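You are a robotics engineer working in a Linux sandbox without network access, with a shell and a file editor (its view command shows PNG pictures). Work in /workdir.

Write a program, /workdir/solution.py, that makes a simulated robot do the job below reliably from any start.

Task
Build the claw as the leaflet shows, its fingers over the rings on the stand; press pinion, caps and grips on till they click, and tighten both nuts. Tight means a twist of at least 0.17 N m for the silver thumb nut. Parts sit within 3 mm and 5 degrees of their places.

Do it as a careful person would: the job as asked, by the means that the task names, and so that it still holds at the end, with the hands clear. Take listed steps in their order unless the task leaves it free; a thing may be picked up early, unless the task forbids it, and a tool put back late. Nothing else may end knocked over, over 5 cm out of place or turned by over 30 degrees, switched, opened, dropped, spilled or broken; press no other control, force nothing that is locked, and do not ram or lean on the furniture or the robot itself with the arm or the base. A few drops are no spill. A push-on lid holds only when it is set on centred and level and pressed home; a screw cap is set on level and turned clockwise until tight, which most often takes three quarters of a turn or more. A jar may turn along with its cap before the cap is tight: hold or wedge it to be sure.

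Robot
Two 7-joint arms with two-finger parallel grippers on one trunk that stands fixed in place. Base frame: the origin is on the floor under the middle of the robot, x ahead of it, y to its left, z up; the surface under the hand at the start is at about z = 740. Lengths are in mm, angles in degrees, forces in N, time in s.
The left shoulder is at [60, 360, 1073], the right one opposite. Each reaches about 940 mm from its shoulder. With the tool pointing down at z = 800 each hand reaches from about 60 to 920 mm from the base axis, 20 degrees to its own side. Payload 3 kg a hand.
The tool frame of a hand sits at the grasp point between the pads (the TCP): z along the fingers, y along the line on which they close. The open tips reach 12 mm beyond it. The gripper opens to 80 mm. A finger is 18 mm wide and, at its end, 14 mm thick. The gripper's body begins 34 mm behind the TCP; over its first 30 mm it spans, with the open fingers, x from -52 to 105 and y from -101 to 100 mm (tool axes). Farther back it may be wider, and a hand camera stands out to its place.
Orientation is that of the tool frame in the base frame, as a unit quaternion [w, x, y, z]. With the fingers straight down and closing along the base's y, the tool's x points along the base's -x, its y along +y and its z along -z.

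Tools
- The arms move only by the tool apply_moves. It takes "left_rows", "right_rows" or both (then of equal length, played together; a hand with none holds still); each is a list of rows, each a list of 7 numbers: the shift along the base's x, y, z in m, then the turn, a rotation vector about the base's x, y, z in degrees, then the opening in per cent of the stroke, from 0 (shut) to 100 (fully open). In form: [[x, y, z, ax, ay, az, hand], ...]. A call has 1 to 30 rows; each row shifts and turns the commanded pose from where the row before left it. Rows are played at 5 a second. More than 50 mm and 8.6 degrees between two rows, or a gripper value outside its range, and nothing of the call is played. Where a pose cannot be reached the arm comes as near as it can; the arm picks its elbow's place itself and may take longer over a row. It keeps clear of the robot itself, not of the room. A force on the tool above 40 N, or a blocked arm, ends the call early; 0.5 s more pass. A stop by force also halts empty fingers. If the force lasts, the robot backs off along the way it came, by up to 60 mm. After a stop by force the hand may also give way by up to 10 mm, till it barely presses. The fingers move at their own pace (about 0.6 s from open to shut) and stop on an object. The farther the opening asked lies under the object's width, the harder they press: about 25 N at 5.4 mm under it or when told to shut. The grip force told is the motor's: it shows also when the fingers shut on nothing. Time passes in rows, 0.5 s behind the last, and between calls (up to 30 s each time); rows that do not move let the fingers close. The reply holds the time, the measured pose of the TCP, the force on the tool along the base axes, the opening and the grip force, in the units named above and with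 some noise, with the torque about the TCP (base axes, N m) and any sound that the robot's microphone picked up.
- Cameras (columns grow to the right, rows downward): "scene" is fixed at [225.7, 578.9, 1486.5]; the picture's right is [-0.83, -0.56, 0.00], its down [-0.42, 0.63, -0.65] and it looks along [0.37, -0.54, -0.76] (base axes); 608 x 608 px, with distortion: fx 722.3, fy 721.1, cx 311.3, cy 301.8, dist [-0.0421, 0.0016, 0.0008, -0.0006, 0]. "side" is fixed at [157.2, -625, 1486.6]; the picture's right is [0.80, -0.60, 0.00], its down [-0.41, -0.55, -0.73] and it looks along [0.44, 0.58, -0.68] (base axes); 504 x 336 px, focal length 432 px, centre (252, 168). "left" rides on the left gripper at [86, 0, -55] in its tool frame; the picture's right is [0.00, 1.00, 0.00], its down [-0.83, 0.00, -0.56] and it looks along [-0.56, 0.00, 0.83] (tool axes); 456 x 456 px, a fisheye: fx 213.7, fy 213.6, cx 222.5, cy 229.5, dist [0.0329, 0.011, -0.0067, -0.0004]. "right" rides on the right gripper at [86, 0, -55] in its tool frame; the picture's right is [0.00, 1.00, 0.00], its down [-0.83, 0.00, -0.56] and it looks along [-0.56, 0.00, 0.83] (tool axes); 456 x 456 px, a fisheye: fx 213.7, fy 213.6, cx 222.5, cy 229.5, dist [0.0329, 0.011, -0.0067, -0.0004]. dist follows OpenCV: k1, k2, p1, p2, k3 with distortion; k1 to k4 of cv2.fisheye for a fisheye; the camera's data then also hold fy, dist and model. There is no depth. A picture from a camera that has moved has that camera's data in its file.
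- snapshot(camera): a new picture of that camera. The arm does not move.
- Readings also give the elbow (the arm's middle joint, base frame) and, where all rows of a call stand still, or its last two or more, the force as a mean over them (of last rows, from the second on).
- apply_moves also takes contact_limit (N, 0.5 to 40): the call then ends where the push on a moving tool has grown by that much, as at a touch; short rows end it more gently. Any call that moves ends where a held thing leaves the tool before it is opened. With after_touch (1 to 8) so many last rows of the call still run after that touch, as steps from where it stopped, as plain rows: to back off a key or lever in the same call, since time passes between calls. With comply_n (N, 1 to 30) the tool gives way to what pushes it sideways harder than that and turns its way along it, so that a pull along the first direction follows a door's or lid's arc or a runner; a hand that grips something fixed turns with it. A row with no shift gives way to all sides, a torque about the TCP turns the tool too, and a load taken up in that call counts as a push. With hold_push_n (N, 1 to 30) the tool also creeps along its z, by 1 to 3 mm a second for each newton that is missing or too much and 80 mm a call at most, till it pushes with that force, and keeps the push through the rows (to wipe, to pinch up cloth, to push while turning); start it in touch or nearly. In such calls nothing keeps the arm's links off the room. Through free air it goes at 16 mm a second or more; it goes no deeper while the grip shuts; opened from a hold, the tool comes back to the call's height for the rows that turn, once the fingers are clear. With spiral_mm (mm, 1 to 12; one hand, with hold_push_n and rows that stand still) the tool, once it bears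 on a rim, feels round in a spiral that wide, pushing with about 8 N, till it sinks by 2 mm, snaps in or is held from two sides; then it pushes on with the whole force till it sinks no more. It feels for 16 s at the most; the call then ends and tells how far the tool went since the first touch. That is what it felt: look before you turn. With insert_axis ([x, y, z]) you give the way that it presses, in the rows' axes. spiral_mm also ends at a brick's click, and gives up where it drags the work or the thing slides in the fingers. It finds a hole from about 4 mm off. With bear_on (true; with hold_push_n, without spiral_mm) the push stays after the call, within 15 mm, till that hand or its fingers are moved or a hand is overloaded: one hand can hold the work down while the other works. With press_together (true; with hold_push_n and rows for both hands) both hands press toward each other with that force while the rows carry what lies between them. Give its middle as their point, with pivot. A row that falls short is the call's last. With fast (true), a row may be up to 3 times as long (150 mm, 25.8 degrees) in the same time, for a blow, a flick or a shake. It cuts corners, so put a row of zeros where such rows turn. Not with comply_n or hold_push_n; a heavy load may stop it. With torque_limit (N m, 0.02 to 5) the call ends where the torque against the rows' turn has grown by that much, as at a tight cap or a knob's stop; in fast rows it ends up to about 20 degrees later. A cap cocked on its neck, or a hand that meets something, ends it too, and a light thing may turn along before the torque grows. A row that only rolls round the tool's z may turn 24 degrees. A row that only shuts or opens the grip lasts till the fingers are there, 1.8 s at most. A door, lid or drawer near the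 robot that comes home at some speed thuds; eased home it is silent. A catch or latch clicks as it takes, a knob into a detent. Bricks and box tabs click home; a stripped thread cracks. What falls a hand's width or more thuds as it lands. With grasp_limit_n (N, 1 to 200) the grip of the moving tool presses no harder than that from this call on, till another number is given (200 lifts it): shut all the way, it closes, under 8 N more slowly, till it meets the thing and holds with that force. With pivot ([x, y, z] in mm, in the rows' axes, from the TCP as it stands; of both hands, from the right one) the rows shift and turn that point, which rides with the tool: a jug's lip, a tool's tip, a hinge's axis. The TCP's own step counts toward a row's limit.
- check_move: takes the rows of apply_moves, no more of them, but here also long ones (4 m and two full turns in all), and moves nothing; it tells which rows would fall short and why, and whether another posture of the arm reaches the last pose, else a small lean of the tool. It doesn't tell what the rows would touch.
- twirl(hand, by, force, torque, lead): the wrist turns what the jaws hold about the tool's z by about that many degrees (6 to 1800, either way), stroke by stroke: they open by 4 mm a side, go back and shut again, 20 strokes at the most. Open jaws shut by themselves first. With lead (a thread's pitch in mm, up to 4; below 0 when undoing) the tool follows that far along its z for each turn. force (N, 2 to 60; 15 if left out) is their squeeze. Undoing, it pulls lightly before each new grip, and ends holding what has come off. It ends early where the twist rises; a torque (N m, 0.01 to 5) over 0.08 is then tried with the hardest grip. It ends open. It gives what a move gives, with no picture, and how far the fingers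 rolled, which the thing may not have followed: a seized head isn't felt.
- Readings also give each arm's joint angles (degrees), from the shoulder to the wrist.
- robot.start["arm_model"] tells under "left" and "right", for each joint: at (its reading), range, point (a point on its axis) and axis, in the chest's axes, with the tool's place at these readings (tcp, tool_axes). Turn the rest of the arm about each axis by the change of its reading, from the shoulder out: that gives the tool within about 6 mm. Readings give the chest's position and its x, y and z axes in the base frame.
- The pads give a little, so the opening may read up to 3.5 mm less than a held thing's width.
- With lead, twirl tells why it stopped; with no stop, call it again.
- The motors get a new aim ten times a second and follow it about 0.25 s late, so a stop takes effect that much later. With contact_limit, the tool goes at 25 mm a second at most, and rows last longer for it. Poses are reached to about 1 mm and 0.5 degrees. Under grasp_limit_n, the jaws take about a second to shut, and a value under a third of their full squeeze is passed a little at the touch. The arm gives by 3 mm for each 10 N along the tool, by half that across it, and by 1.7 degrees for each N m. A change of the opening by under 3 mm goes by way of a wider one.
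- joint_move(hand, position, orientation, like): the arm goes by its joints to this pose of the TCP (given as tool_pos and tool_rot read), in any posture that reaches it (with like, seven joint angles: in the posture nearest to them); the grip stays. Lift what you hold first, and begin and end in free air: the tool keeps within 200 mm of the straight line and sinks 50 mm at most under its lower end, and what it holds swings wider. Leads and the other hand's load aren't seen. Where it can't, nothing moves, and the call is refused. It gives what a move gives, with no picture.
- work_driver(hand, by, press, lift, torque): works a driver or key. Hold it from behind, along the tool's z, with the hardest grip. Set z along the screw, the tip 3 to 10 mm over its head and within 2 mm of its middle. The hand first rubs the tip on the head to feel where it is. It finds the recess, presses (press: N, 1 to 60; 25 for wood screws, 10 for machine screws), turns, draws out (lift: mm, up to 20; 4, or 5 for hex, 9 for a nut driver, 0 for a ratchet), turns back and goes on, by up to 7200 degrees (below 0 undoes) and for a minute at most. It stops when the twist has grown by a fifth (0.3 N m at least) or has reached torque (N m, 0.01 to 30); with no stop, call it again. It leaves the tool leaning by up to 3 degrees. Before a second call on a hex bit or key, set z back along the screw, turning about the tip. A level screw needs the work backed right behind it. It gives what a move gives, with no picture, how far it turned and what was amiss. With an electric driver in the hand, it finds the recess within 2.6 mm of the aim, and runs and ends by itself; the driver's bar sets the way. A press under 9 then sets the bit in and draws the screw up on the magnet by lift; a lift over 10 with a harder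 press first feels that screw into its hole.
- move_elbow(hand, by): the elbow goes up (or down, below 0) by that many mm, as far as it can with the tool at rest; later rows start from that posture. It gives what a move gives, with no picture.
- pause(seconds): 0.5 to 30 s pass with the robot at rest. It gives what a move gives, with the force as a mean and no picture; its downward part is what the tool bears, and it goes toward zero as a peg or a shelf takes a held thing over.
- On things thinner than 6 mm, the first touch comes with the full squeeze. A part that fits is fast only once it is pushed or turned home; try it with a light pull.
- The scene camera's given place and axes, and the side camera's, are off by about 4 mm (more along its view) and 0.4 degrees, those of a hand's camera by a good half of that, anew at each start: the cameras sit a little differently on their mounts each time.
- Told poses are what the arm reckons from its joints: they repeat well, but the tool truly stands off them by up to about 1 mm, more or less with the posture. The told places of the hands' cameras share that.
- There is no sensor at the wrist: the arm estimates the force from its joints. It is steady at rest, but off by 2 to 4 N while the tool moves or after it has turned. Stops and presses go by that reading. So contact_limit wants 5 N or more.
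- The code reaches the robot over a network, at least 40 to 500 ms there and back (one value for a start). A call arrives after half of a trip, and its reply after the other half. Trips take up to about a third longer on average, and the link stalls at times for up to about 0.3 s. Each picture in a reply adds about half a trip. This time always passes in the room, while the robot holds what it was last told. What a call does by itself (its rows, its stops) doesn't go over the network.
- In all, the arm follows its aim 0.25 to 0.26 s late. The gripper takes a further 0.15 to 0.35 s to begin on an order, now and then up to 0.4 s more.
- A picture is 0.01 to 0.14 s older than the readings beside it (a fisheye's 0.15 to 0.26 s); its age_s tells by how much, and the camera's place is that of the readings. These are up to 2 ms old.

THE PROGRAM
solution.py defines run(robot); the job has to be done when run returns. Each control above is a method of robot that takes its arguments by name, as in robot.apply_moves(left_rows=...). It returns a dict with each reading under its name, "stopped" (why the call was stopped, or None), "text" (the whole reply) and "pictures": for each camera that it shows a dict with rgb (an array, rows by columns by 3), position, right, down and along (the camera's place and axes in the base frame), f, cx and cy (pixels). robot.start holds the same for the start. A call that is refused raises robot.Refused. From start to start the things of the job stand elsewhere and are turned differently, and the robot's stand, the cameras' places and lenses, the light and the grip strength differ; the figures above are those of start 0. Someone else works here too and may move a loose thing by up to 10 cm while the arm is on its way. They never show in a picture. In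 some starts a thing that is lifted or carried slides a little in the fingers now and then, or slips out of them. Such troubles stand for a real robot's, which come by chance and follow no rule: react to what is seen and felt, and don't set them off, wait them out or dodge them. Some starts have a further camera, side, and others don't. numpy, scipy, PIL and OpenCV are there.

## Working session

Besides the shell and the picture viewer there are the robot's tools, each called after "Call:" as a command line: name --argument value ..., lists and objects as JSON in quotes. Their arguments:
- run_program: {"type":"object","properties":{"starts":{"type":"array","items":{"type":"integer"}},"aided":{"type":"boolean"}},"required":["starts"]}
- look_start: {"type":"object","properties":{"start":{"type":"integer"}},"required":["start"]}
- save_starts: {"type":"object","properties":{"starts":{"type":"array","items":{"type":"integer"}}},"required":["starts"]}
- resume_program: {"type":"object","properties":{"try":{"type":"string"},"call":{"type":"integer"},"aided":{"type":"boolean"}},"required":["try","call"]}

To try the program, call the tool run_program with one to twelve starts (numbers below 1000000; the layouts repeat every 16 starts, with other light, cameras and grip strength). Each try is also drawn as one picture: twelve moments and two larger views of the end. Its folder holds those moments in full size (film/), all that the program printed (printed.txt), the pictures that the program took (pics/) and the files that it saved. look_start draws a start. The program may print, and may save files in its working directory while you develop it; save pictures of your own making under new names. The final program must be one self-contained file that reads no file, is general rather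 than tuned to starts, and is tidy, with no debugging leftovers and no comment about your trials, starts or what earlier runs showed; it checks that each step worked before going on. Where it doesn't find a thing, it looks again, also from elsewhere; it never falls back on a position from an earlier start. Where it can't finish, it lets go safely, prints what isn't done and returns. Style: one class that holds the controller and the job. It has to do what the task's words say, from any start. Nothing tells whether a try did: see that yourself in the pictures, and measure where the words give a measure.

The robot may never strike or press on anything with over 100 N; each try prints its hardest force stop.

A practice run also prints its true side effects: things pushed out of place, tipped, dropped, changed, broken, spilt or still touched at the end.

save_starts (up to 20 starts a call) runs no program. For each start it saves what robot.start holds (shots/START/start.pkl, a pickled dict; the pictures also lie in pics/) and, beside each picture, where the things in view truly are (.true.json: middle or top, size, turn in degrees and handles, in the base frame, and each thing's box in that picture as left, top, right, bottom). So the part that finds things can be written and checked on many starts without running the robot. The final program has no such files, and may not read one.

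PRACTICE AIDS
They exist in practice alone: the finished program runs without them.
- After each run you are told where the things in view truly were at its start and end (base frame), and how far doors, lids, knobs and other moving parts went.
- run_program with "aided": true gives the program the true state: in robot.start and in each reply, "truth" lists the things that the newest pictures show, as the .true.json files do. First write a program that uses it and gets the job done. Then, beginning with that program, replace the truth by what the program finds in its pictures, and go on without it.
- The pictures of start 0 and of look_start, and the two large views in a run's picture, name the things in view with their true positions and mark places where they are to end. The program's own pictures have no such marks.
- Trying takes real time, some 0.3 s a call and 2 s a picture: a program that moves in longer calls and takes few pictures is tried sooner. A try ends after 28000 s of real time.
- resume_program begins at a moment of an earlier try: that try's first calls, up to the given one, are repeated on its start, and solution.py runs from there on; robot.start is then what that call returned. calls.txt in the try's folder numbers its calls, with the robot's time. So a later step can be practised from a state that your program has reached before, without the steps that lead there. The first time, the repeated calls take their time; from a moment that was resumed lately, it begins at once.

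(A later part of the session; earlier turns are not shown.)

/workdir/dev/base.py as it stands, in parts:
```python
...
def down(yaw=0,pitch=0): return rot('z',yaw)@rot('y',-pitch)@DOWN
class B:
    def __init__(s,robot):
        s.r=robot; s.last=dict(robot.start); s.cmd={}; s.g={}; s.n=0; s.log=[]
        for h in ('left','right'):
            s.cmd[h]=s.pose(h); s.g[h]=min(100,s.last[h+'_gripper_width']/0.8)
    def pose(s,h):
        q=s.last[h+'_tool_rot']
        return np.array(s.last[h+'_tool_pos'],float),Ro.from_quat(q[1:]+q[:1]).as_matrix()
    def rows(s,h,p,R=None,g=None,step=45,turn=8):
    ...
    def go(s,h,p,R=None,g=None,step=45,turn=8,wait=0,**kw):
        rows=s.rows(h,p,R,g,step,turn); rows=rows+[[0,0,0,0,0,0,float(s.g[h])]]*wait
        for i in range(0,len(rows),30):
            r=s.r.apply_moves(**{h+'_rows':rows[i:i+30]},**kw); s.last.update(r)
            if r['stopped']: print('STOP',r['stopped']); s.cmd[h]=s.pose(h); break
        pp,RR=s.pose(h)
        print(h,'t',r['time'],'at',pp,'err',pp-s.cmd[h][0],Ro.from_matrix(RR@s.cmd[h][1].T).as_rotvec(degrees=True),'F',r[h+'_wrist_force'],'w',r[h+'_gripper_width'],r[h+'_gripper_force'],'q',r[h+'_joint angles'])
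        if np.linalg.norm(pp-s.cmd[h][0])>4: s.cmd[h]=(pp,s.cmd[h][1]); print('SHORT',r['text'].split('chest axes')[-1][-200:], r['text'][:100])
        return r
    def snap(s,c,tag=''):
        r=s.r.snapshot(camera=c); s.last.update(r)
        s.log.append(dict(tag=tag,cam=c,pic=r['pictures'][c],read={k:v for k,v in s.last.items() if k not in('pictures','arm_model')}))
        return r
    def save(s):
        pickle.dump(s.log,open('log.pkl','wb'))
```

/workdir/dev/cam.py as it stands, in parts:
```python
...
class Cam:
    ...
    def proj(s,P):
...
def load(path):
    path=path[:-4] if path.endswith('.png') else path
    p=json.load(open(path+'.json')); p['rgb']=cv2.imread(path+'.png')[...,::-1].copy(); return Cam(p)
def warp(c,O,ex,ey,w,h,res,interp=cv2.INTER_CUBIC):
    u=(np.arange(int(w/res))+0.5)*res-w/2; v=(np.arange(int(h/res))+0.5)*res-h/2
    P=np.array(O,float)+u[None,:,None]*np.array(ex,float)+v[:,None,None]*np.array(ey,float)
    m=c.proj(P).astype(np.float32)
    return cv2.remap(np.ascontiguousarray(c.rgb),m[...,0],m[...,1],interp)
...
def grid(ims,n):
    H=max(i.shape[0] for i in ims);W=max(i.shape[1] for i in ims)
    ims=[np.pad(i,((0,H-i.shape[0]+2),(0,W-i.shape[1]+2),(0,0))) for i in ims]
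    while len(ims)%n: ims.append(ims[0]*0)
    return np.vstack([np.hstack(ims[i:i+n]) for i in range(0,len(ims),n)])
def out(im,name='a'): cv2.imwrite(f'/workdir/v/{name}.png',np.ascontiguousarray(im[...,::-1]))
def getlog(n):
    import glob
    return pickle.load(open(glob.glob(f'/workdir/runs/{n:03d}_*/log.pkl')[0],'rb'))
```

View /workdir/v/a.png

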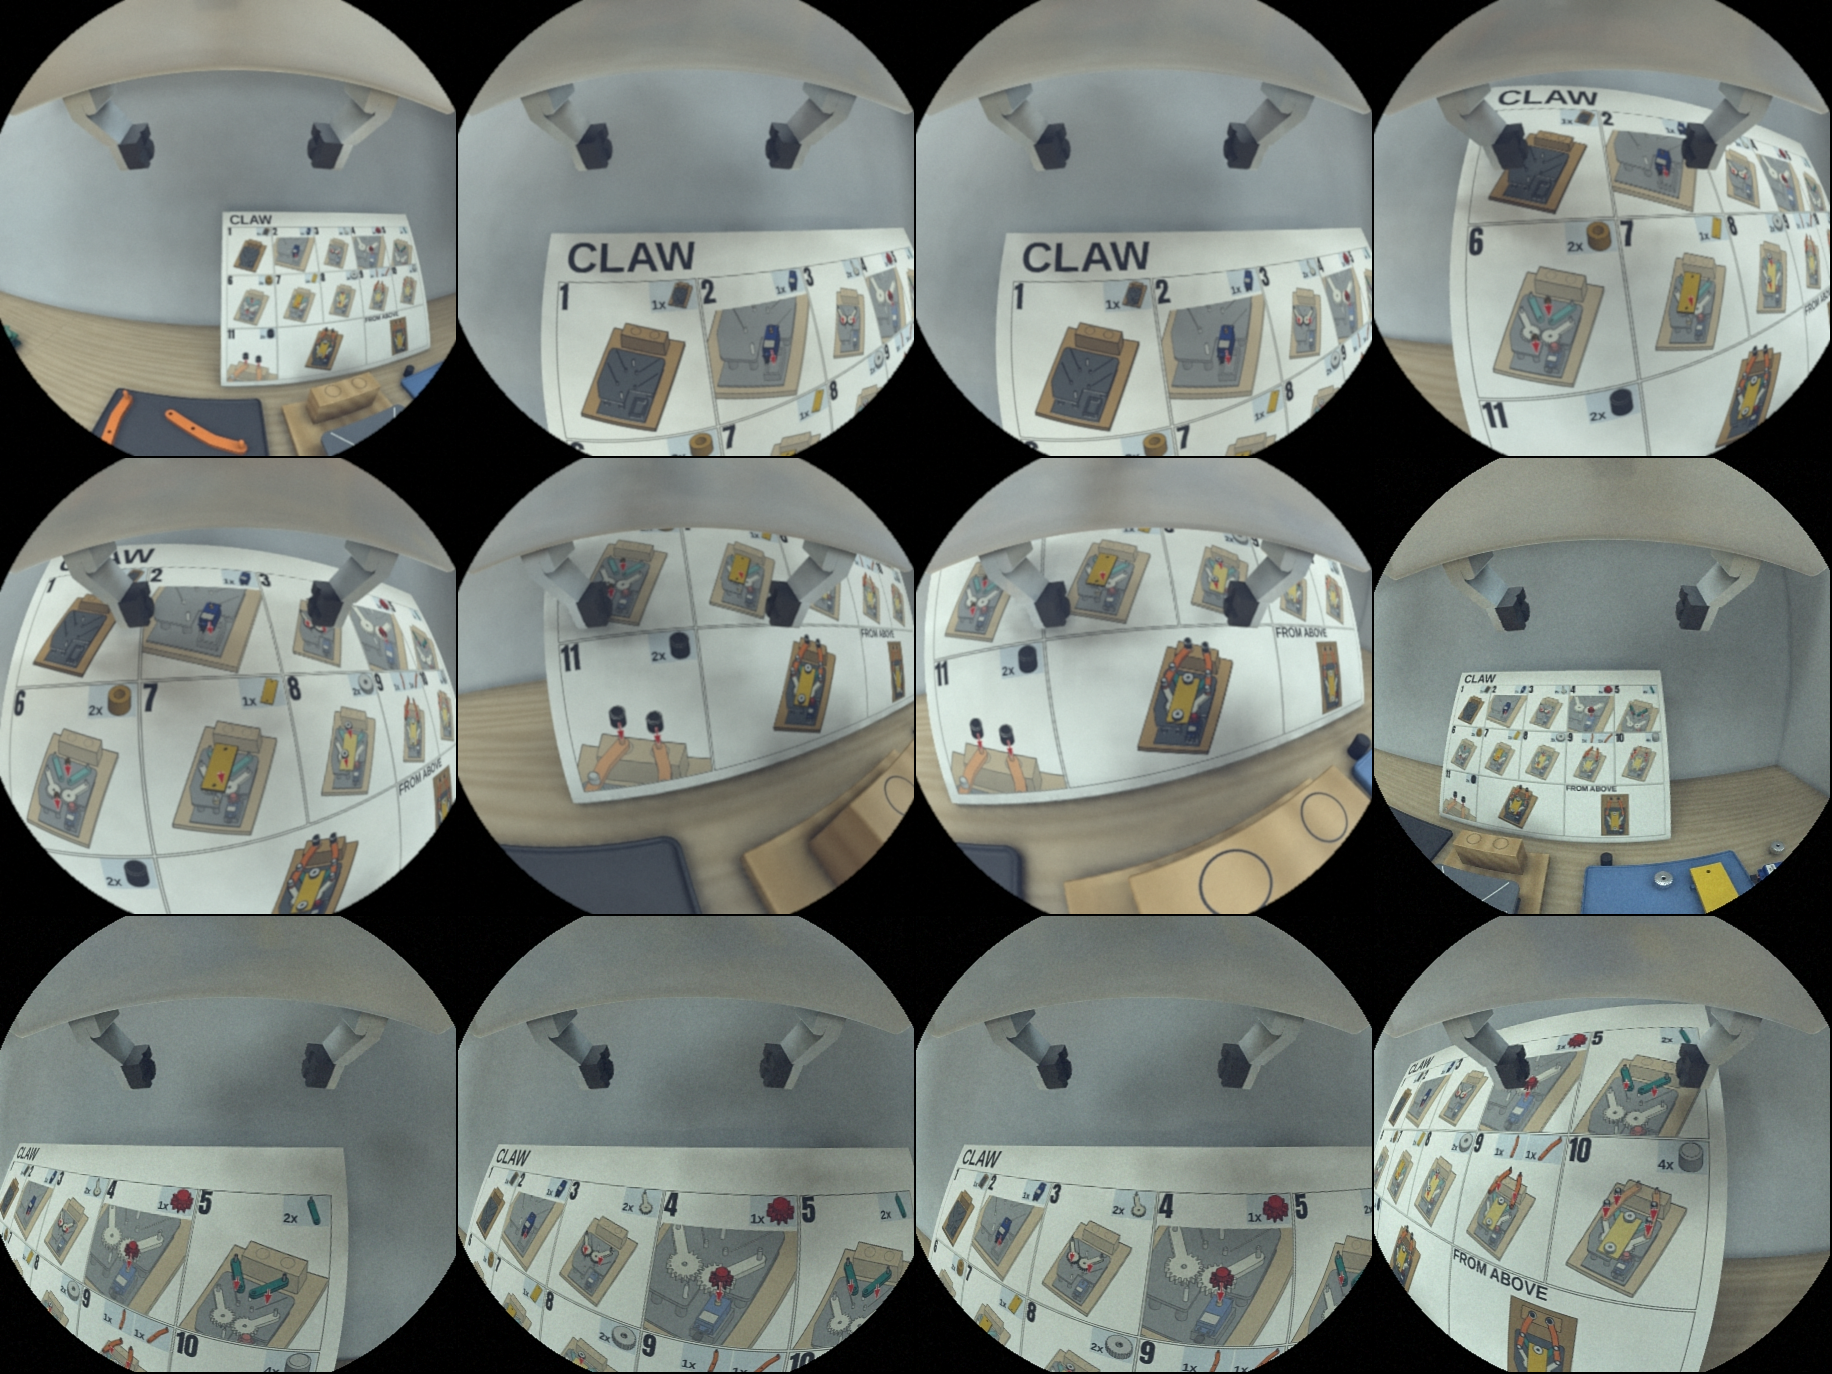

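```bash
cd /workdir; python3 -c "
import sys; sys.path.insert(0,'dev')
from cam import *
L=getlog(3)
C=[Cam(l['pic']) for l in L if l['tag']=='leaf']
O=np.array([848,-50,740.]); up=np.array([0.56,0,0.83])
def best(P):
    sc=[]
    for c in C:
        uv=c.proj(P); ok=(70<uv[1]<270)and 80<uv[0]<380
        sc.append(np.linalg.norm(P-c.pos)+(0 if ok else 1000))
    return C[int(np.argmin(sc))]
ims=[]
for u,v in [(80,215),(0,215),(-80,215),(-160,215),(160,128),(80,128),(0,128),(-80,128),(-160,128),(160,45),(40,45),(-120,45)]:
    P=O+up*v+[0,u,0]
    ims.append(warp(best(P),P,(0,-1,0),-up,90,100,0.2))
out(grid(ims,4))
out(grid([l['pic']['rgb'][::-1,::-1] for l in L if l['tag']=='stand'][:12],4),'b')
"

```

```text
(no output)
```

View /workdir/v/a.png

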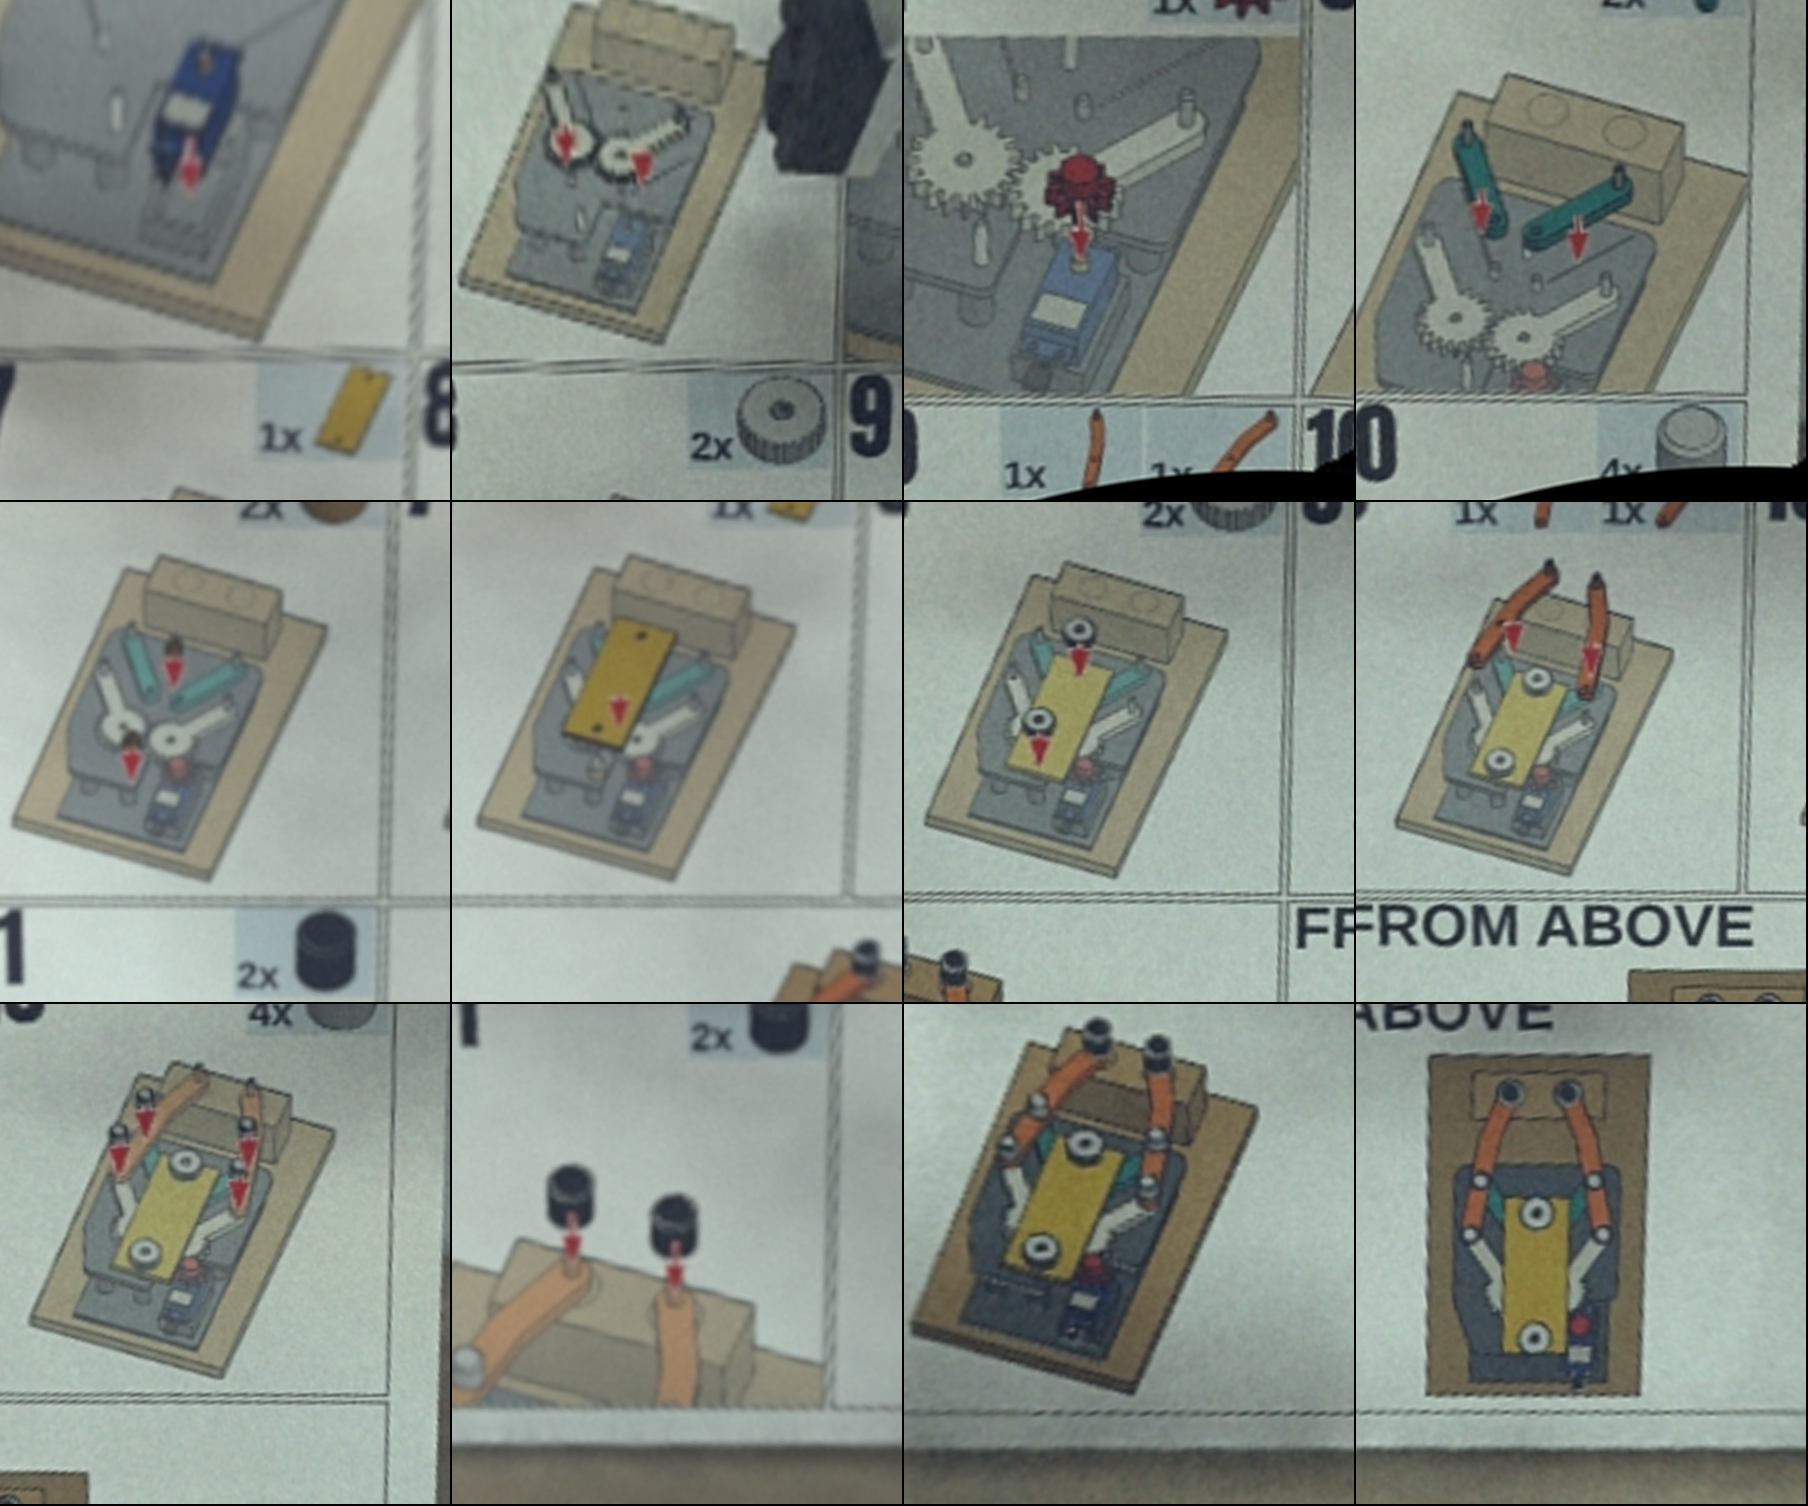

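View /workdir/v/b.png

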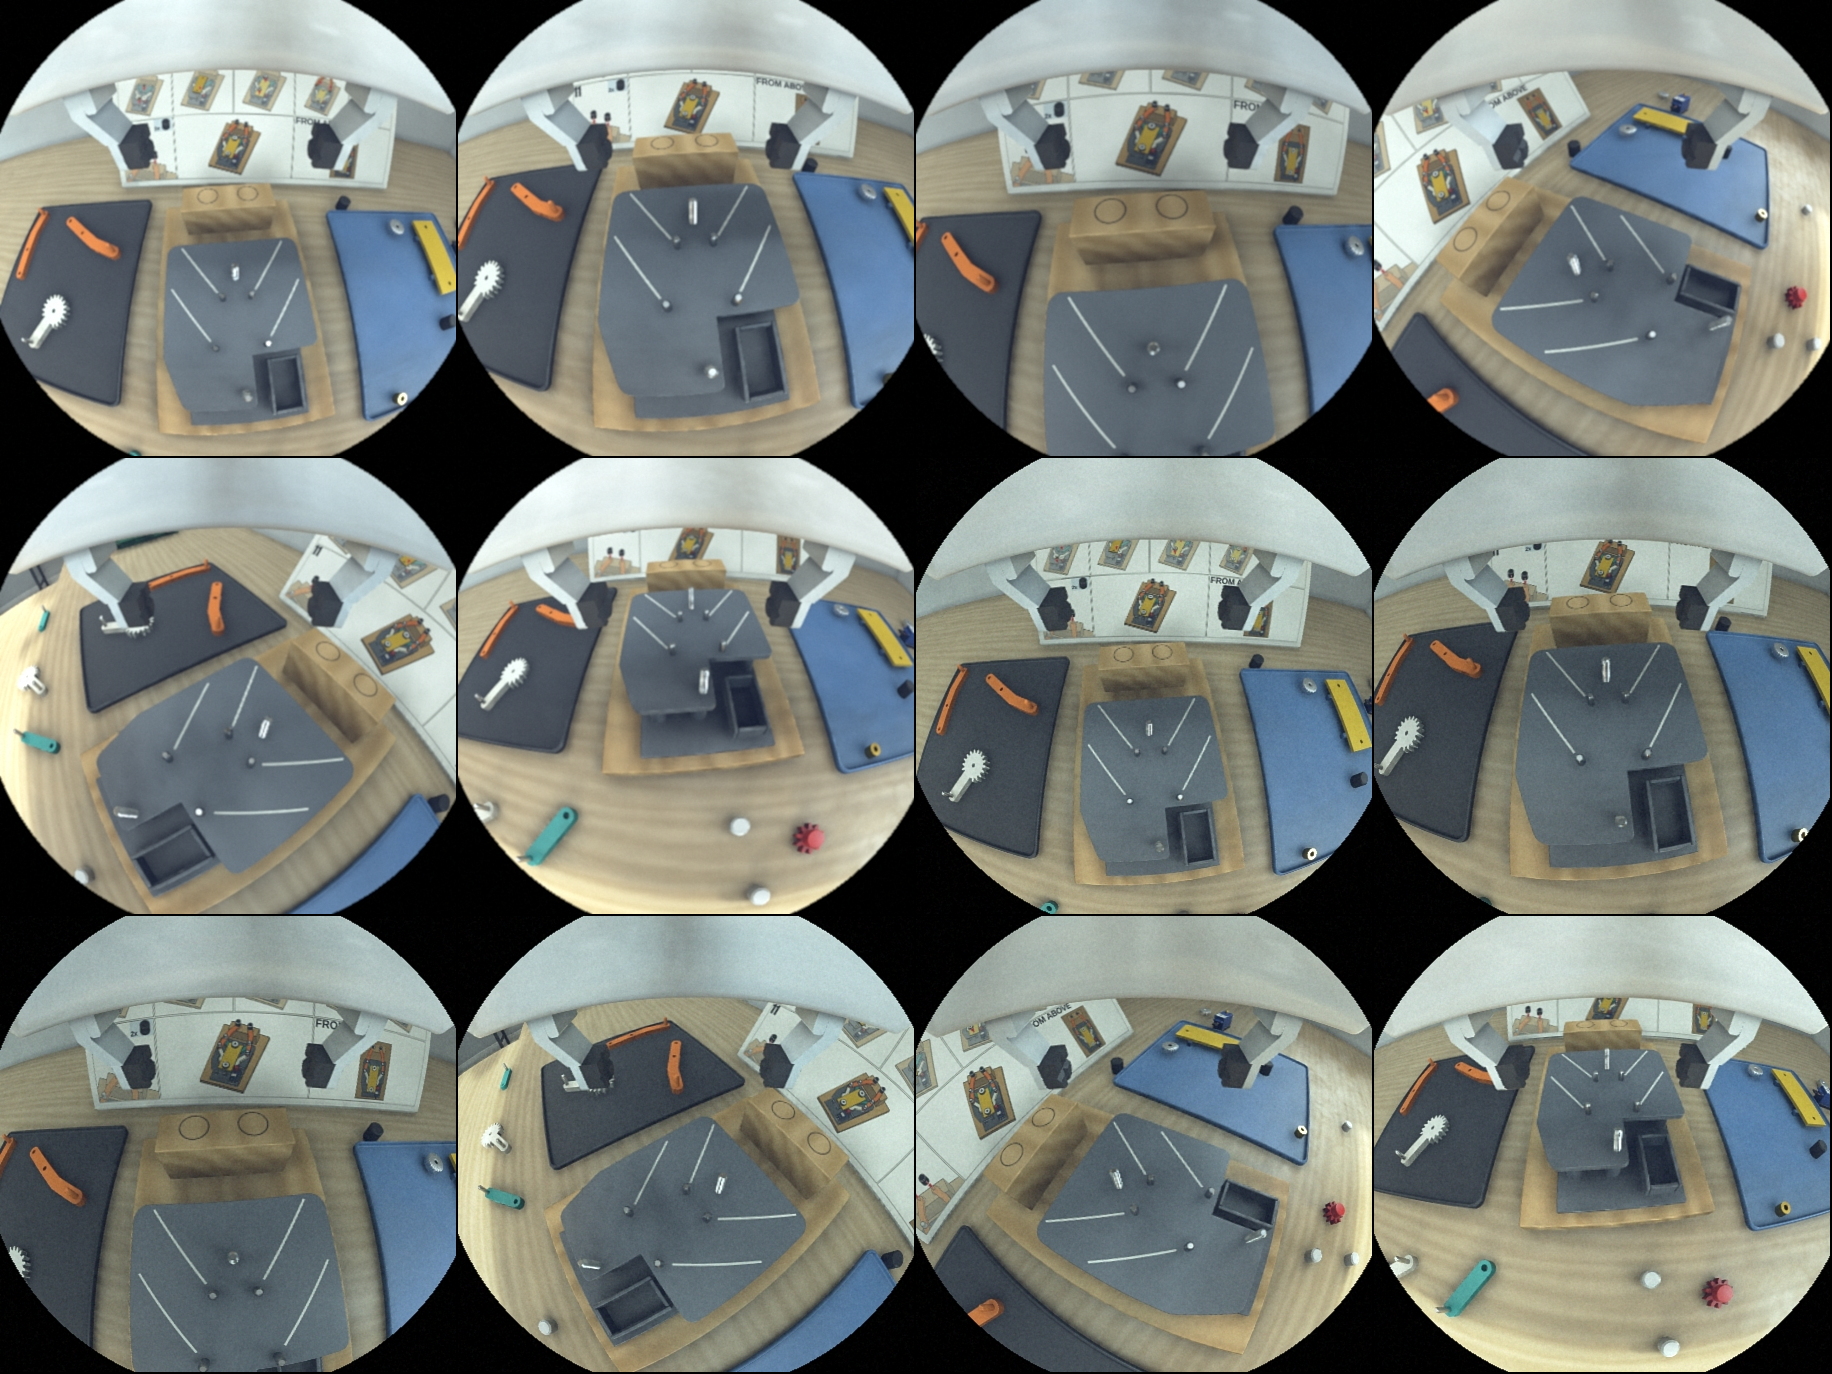

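```bash
cd /workdir
python3 -c "
import sys; sys.path.insert(0,'dev')
from cam import *
from scipy.spatial.transform import Rotation as Ro
L=getlog(3)
for l in L[::3]:
    h=l['cam'];d=l['read'];c=Cam(l['pic']); R=Ro.from_quat(d[h+'_tool_rot'],scalar_first=True).as_matrix()
    print(h,R.T@(c.pos-d[h+'_tool_pos']),Ro.from_matrix(R.T@c.R).as_euler('zyx',degrees=True),l['pic']['age_s'])
ims=[]
for i in range(16):
    d=pickle.load(open(f'shots/{i}/start.pkl','rb'))
    if i in (0,10): print(d['arm_model']['left']['point'][0])
    for h in ('left','right'):
        im=d['pictures'][h]['rgb'][270:370,60:170]; im=cv2.resize(im,None,fx=2,fy=2,interpolation=cv2.INTER_NEAREST); cv2.putText(im,f'{i}{h[0]}',(2,14),0,0.5,(255,0,0)); ims.append(im)
out(grid(ims,8))
"

```

```text
left [ 85.19   0.43 -53.7 ] [ 89.97 -34.3    0.03] 0.176
left [ 85.22   0.35 -54.72] [ 89.99 -34.23  -0.14] 0.174
left [ 84.78   0.52 -54.54] [ 89.98 -34.19  -0.08] 0.164
left [ 85.17  -0.06 -54.88] [ 89.99 -34.39   0.02] 0.195
left [ 84.86  -0.08 -54.65] [ 89.85 -34.25  -0.13] 0.177
right [ 86.91  -0.6  -55.54] [ 90.04 -34.24  -0.07] 0.205
right [ 86.37  -1.23 -55.29] [ 89.97 -34.34  -0.06] 0.179
right [ 86.82  -0.93 -54.61] [ 90.01 -34.3   -0.05] 0.199
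right [ 86.59  -1.07 -54.08] [ 89.94 -34.23  -0.07] 0.203
right [ 85.26  -1.45 -54.22] [ 89.81 -34.17  -0.15] 0.197
[60.0, 360.0, 0.0]
[60.0, 360.0, 0.0]
```

View /workdir/v/a.png

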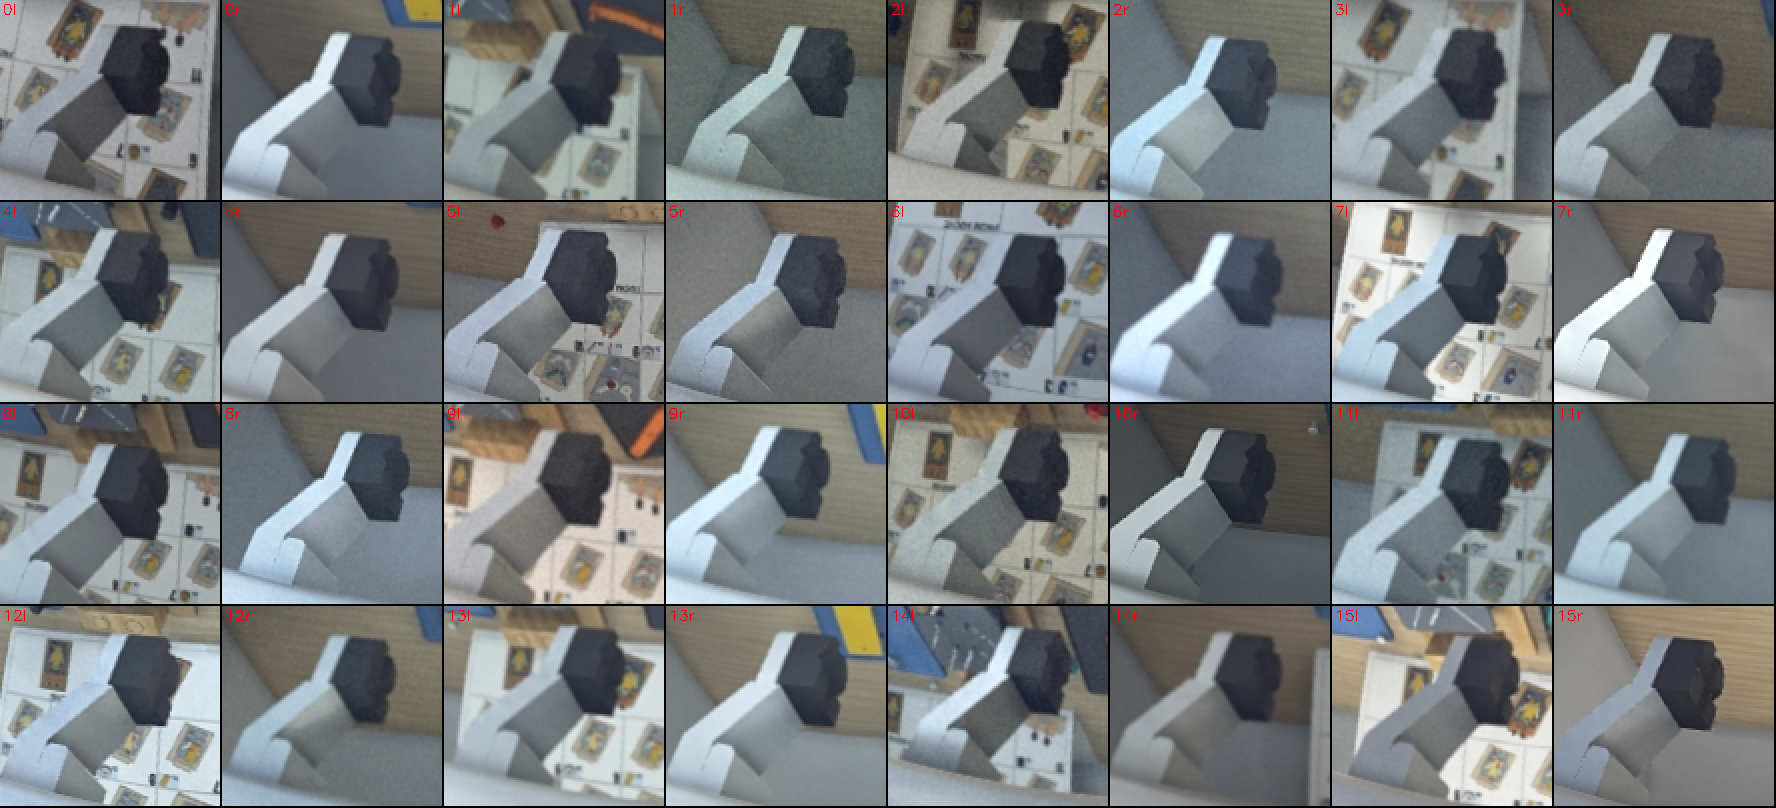

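```bash
cd /workdir; sed -i "s/; print('SHORT'.*$/; print('SHORT')/" dev/base.py; sed -i "s/^        print(h,'t',r/        if s.verbose: print(h,'t',r/; s/^class B:/class B:\n    verbose=True/" dev/base.py
cat dev/base.py > solution.py; cat >> solution.py <<'EOF'
def run(robot):
    b=B(robot); b.verbose=False
    T=robot.start['truth']
    S=np.array(T[0]['centre'])
    for h,sg in (('left',1),('right',-1)):
      o='left' if h=='right' else 'right'
      b.go(o,[500,-sg*450,1080],down())
      for yaw,pitch,p in ((0,0,(30,0,900)),(0,0,(10,0,830)),(0,0,(70,0,830)),(0,20,(130,0,840)),(-45,0,(10,-sg*30,840)),(-90,0,(0,-sg*40,835)),(-135,0,(-30,-sg*30,840)),(45,0,(10,sg*30,835)),(90,0,(0,sg*40,835)),(0,0,(-60,0,830)),(0,25,(-70,0,830)),(0,-25,(-50,0,860))):
          b.go(h,np.array(p)+[S[0],S[1],0],down(yaw*sg,pitch),wait=1); b.snap(h,'stand')
      b.go(h,None,down())
      seen=set()
      for t in sorted(T[1:],key=lambda t:t['centre'][0]):
          n=t['name']; c=np.array(t['centre'])
          if (n.split()[-1] in('arm','link','finger'))!=(h=='left') or n in seen: continue
          seen.add(n)
          z=max(t['foot_top_z'][1]+18,790)
          b.go(h,[*b.cmd[h][0][:2],860]); b.go(h,[c[0],c[1],860],down())
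          for yaw,off in ((0,75),(0,0),(-90,10),(90,10)):
              R=down(yaw)
              p=np.array([c[0],c[1],z])-R@[off,0,0]
              if abs(p[0]-S[0])<190 and abs(p[1]-S[1])<150: p[2]=max(z,825)
              b.go(h,[*b.cmd[h][0][:2],max(p[2],b.cmd[h][0][2])])
              b.go(h,[*p[:2],b.cmd[h][0][2]],R)
              b.go(h,p,R,wait=1); b.snap(h,n)
      b.go(h,[*b.cmd[h][0][:2],900],down())
      b.go(h,[450,sg*300,900],down())
      for g in (80,50,30,14,0):
          b.go(h,None,g=g,wait=3); b.snap(h,'jaw')
    b.save()
EOF
```

```text
(no output)
```

Call:
run_program --starts '[5,12]' --aided true

```text
start 5: the program ran to its end; ended at 392 s after 274 calls; force stops 0; side effects: none; picture: runs/004_start5/film.png
truly, at the start (base frame, mm): claw body middle [673.0, 40.0, 775.0], turned -90.0 degrees; blue servo middle [475.0, -52.0, 758.0], turned 32.0 degrees; geared arm middle [640.0, 286.0, 756.0], turned -172.0 degrees; straight link middle [496.0, 112.0, 752.0], turned 13.0 degrees; left claw finger middle [809.0, 370.0, 751.0], turned -143.0 degrees; short brass spacer middle [615.0, -209.0, 749.0], turned 106.0 degrees; geared arm middle [659.0, 427.0, 752.0], turned 34.0 degrees; straight link middle [493.0, 419.0, 752.0], turned -26.0 degrees; right claw finger middle [737.0, 172.0, 755.0], turned 74.0 degrees; short brass spacer middle [520.0, -199.0, 745.0], turned 98.0 degrees; claw cover middle [722.0, -234.0, 754.0], turned -90.0 degrees; red pinion middle [863.0, -240.0, 748.0], turned -65.0 degrees; push-on cap middle [482.0, -311.0, 746.0], turned 146.0 degrees; push-on cap middle [748.0, -170.0, 750.0], turned -170.0 degrees; rubber grip middle [671.0, -316.0, 749.0], turned -58.0 degrees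; silver thumb nut middle [584.0, -299.0, 748.0], turned -166.0 degrees
truly, at the end (base frame, mm): claw body middle [673.0, 40.0, 775.0], turned -90.0 degrees; blue servo middle [475.0, -52.0, 758.0], turned 32.0 degrees; geared arm middle [640.0, 286.0, 756.0], turned -172.0 degrees; straight link middle [496.0, 112.0, 752.0], turned 13.0 degrees; left claw finger middle [809.0, 370.0, 751.0], turned -143.0 degrees; short brass spacer middle [615.0, -209.0, 749.0], turned 106.0 degrees; geared arm middle [659.0, 427.0, 752.0], turned 34.0 degrees; straight link middle [493.0, 419.0, 752.0], turned -26.0 degrees; right claw finger middle [737.0, 172.0, 755.0], turned 74.0 degrees; short brass spacer middle [520.0, -199.0, 745.0], turned 98.0 degrees; claw cover middle [722.0, -234.0, 754.0], turned -90.0 degrees; red pinion middle [863.0, -240.0, 748.0], turned -65.0 degrees; push-on cap middle [482.0, -311.0, 746.0], turned 146.0 degrees; push-on cap middle [748.0, -170.0, 750.0], turned -170.0 degrees; rubber grip middle [671.0, -316.0, 749.0], turned -58.0 degrees; silver thumb nut middle [584.0, -299.0, 748.0], turned -166.0 degrees
SHORT
SHORT
SHORT
SHORT
SHORT
SHORT
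SHORT
SHORT
SHORT
SHORT
SHORT
SHORT
SHORT

start 12: the program ran to its end; ended at 352 s after 274 calls; force stops 0; side effects: none; picture: runs/004_start12/film.png
truly, at the start (base frame, mm): claw body middle [722.0, -6.0, 775.0], turned -92.0 degrees; blue servo middle [470.0, -75.0, 758.0], turned -75.0 degrees; geared arm middle [643.0, 229.0, 756.0], turned 44.0 degrees; straight link middle [752.0, 250.0, 756.0], turned 103.0 degrees; left claw finger middle [680.0, 371.0, 751.0], turned 52.0 degrees; short brass spacer middle [773.0, 129.0, 749.0], turned -76.0 degrees; geared arm middle [513.0, 167.0, 752.0], turned 105.0 degrees; straight link middle [672.0, 163.0, 756.0], turned -93.0 degrees; right claw finger middle [781.0, 173.0, 755.0], turned -90.0 degrees; short brass spacer middle [830.0, -232.0, 749.0], turned 158.0 degrees; claw cover middle [772.0, -284.0, 754.0], turned -90.0 degrees; red pinion middle [667.0, -370.0, 748.0], turned 42.0 degrees; push-on cap middle [622.0, -253.0, 750.0], turned -27.0 degrees; push-on cap middle [655.0, -300.0, 750.0], turned 26.0 degrees; rubber grip middle [841.0, -156.0, 753.0], turned -20.0 degrees; silver thumb nut middle [499.0, -210.0, 746.0], turned -11.0 degrees
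truly, at the end (base frame, mm): claw body middle [722.0, -6.0, 775.0], turned -92.0 degrees; blue servo middle [470.0, -75.0, 758.0], turned -75.0 degrees; geared arm middle [643.0, 229.0, 756.0], turned 44.0 degrees; straight link middle [752.0, 250.0, 756.0], turned 103.0 degrees; left claw finger middle [680.0, 371.0, 751.0], turned 52.0 degrees; short brass spacer middle [773.0, 129.0, 749.0], turned -76.0 degrees; geared arm middle [513.0, 167.0, 752.0], turned 105.0 degrees; straight link middle [672.0, 163.0, 756.0], turned -93.0 degrees; right claw finger middle [781.0, 173.0, 755.0], turned -90.0 degrees; short brass spacer middle [830.0, -232.0, 749.0], turned 158.0 degrees; claw cover middle [772.0, -284.0, 754.0], turned -90.0 degrees; red pinion middle [667.0, -370.0, 748.0], turned 42.0 degrees; push-on cap middle [622.0, -253.0, 750.0], turned -27.0 degrees; push-on cap middle [655.0, -300.0, 750.0], turned 26.0 degrees; rubber grip middle [841.0, -156.0, 753.0], turned -20.0 degrees; silver thumb nut middle [499.0, -210.0, 746.0], turned -11.0 degrees
SHORT
SHORT
SHORT
SHORT
SHORT
SHORT
SHORT
SHORT
SHORT
SHORT
SHORT
SHORT
SHORT
SHORT
SHORT
SHORT
SHORT
SHORT
SHORT
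SHORT
SHORT
SHORT
SHORT
```

```bash
cd /workdir; sed -i "s|def getlog(n):|def getlog(n,st='*'):|; s|runs/{n:03d}_\*/log|runs/{n:03d}_start{st}/log|" dev/cam.py; python3 -c "
import sys; sys.path.insert(0,'dev')
from cam import *
ims=[]
for names in (['blue servo'],['red pinion','push-on cap'],['short brass spacer','rubber grip','silver thumb nut']):
 for n in names:
  for st in (5,12):
    L=getlog(4,st)
    for l in L:
        if l['tag']==n:
            c=Cam(l['pic']); ts=[t for t in l['read']['truth'] if t['name']==n]; t=min(ts,key=lambda t:t['centre'][0])
            w=max(t['size'])*1.3+10
            ims.append(warp(c,t['centre'],-c.R[:,0],np.cross((t['centre']-c.pos)/np.linalg.norm(t['centre']-c.pos),-c.R[:,0]),w,w,w/230.001))
out(grid(ims,8))
"

```

```text
(no output)
```

View /workdir/v/a.png

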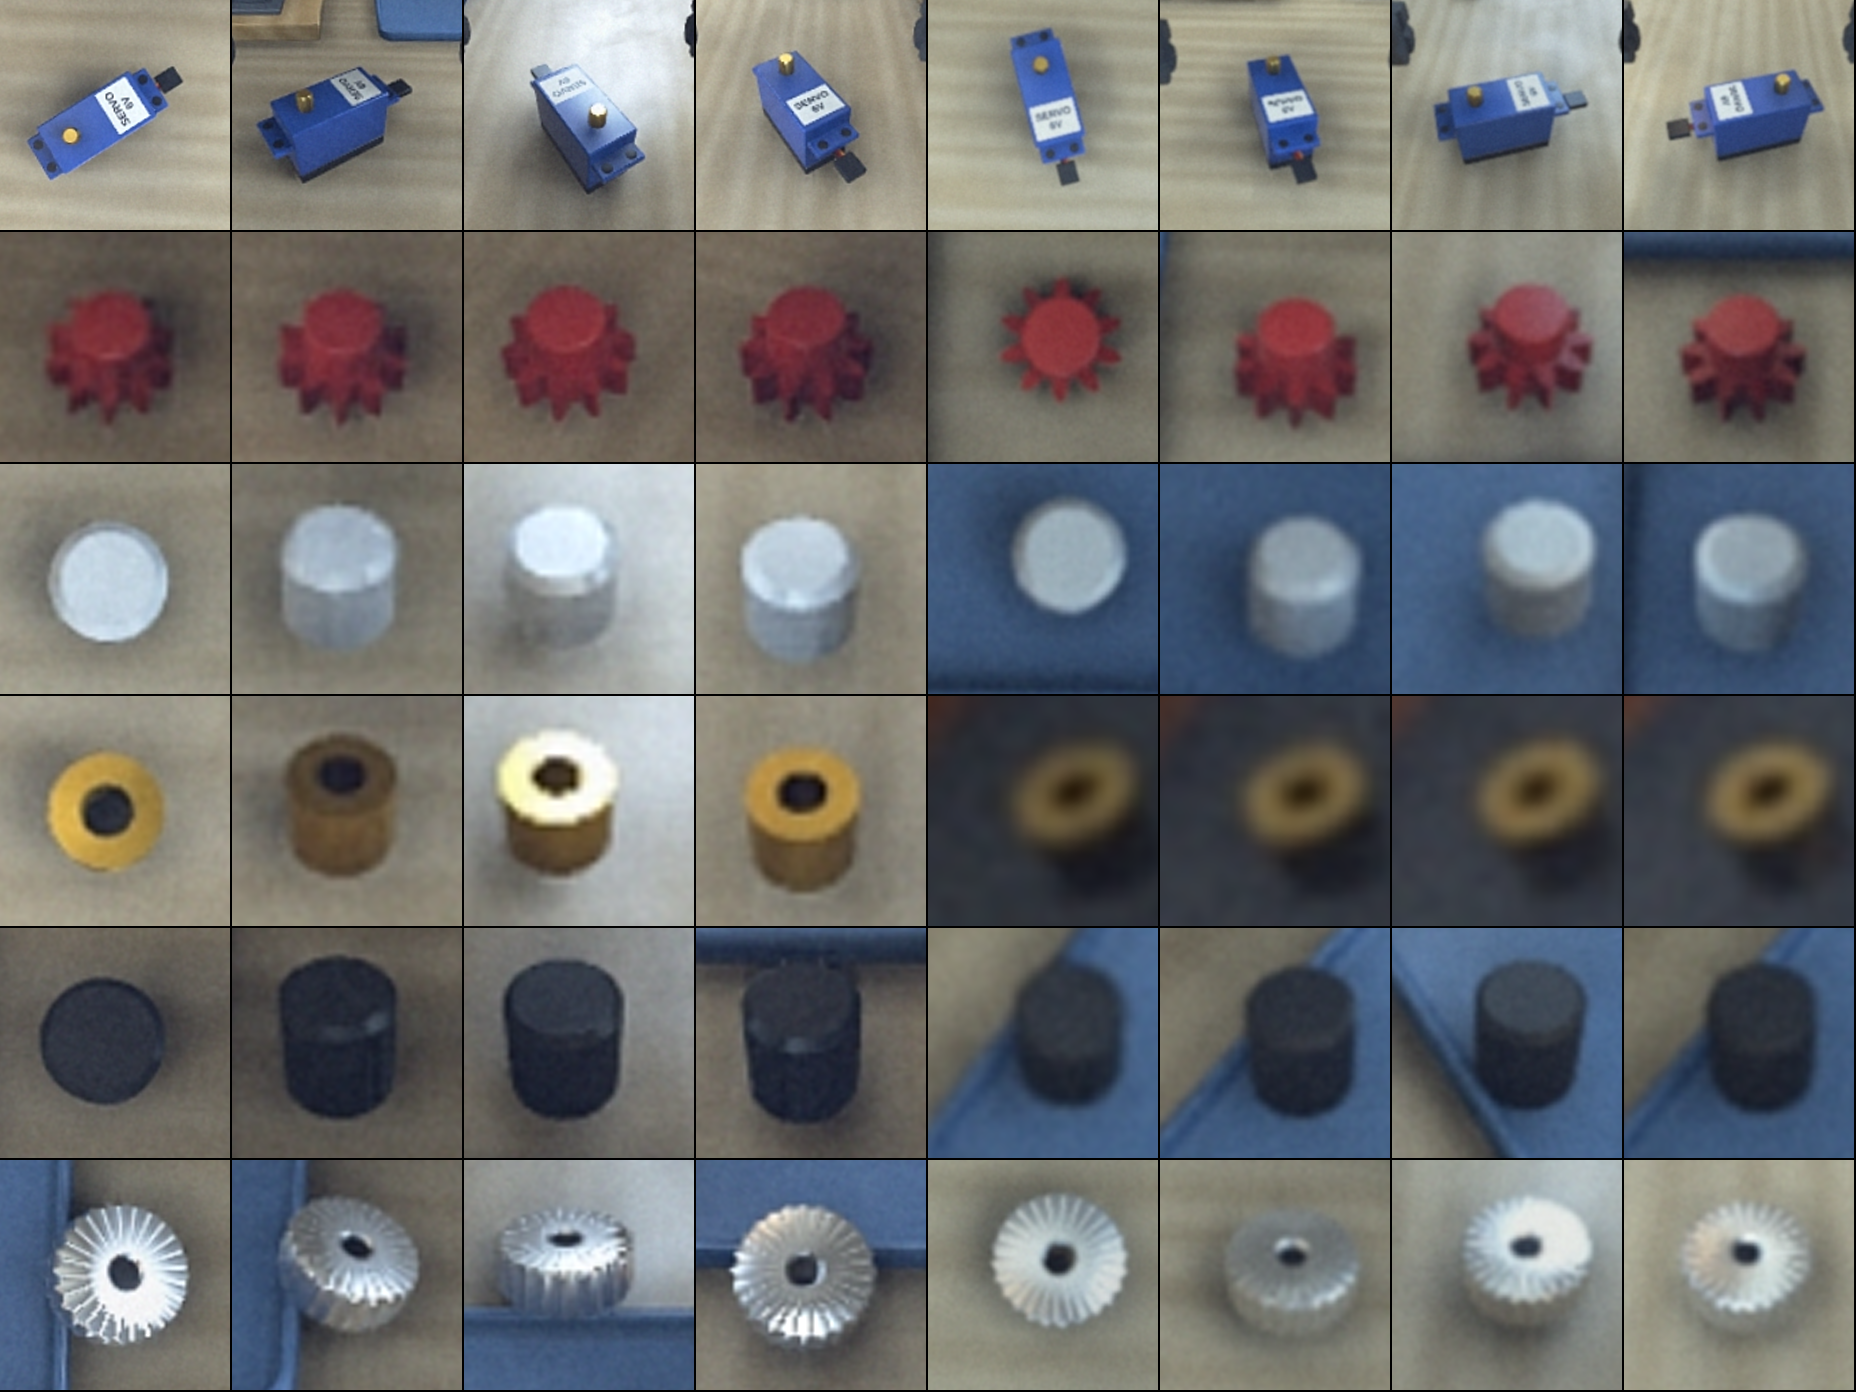

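```bash
cd /workdir; python3 -c "
import sys,glob; sys.path.insert(0,'dev')
from cam import *
for i in range(16):
    for t in json.load(open(f'shots/{i}/pics/000_scene.true.json'))['things']:
        if t['tilt']: print(i,t)
ims=[]
for n,st in [('geared arm',5),('straight link',5),('right claw finger',5),('claw cover',5)]:
    L=getlog(4,st)
    for l in L:
        if l['tag']==n:
            c=Cam(l['pic']); ts=[t for t in l['read']['truth'] if t['name']==n]; t=min(ts,key=lambda t:t['centre'][0])
            w=max(t['size'])*1.1+10
            ims.append(warp(c,t['centre'],-c.R[:,0],np.cross((t['centre']-c.pos)/np.linalg.norm(t['centre']-c.pos),-c.R[:,0]),w,w,w/300.001))
for l in L:
    if l['tag']=='jaw' and l['cam']=='left' and l['read']['left_gripper_width']<55: ims.append(cv2.resize(l['pic']['rgb'][250:400,148:298][::-1,::-1],None,fx=2,fy=2,interpolation=cv2.INTER_CUBIC)); print(l['read']['left_gripper_width'],l['read']['left_gripper_force'])
out(grid(ims,4))
"

```

```text
5 {'name': 'silver thumb nut', 'centre': [584.0, -299.0, 748.0], 'size': [24.0, 24.0, 13.0], 'yaw': -166.0, 'tilt': 19, 'foot_top_z': [737.0, 759.0], 'box': [442, 231, 454, 239]}
50.0 0.1
30.0 0.0
14.0 0.1
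0.0 20.4
```

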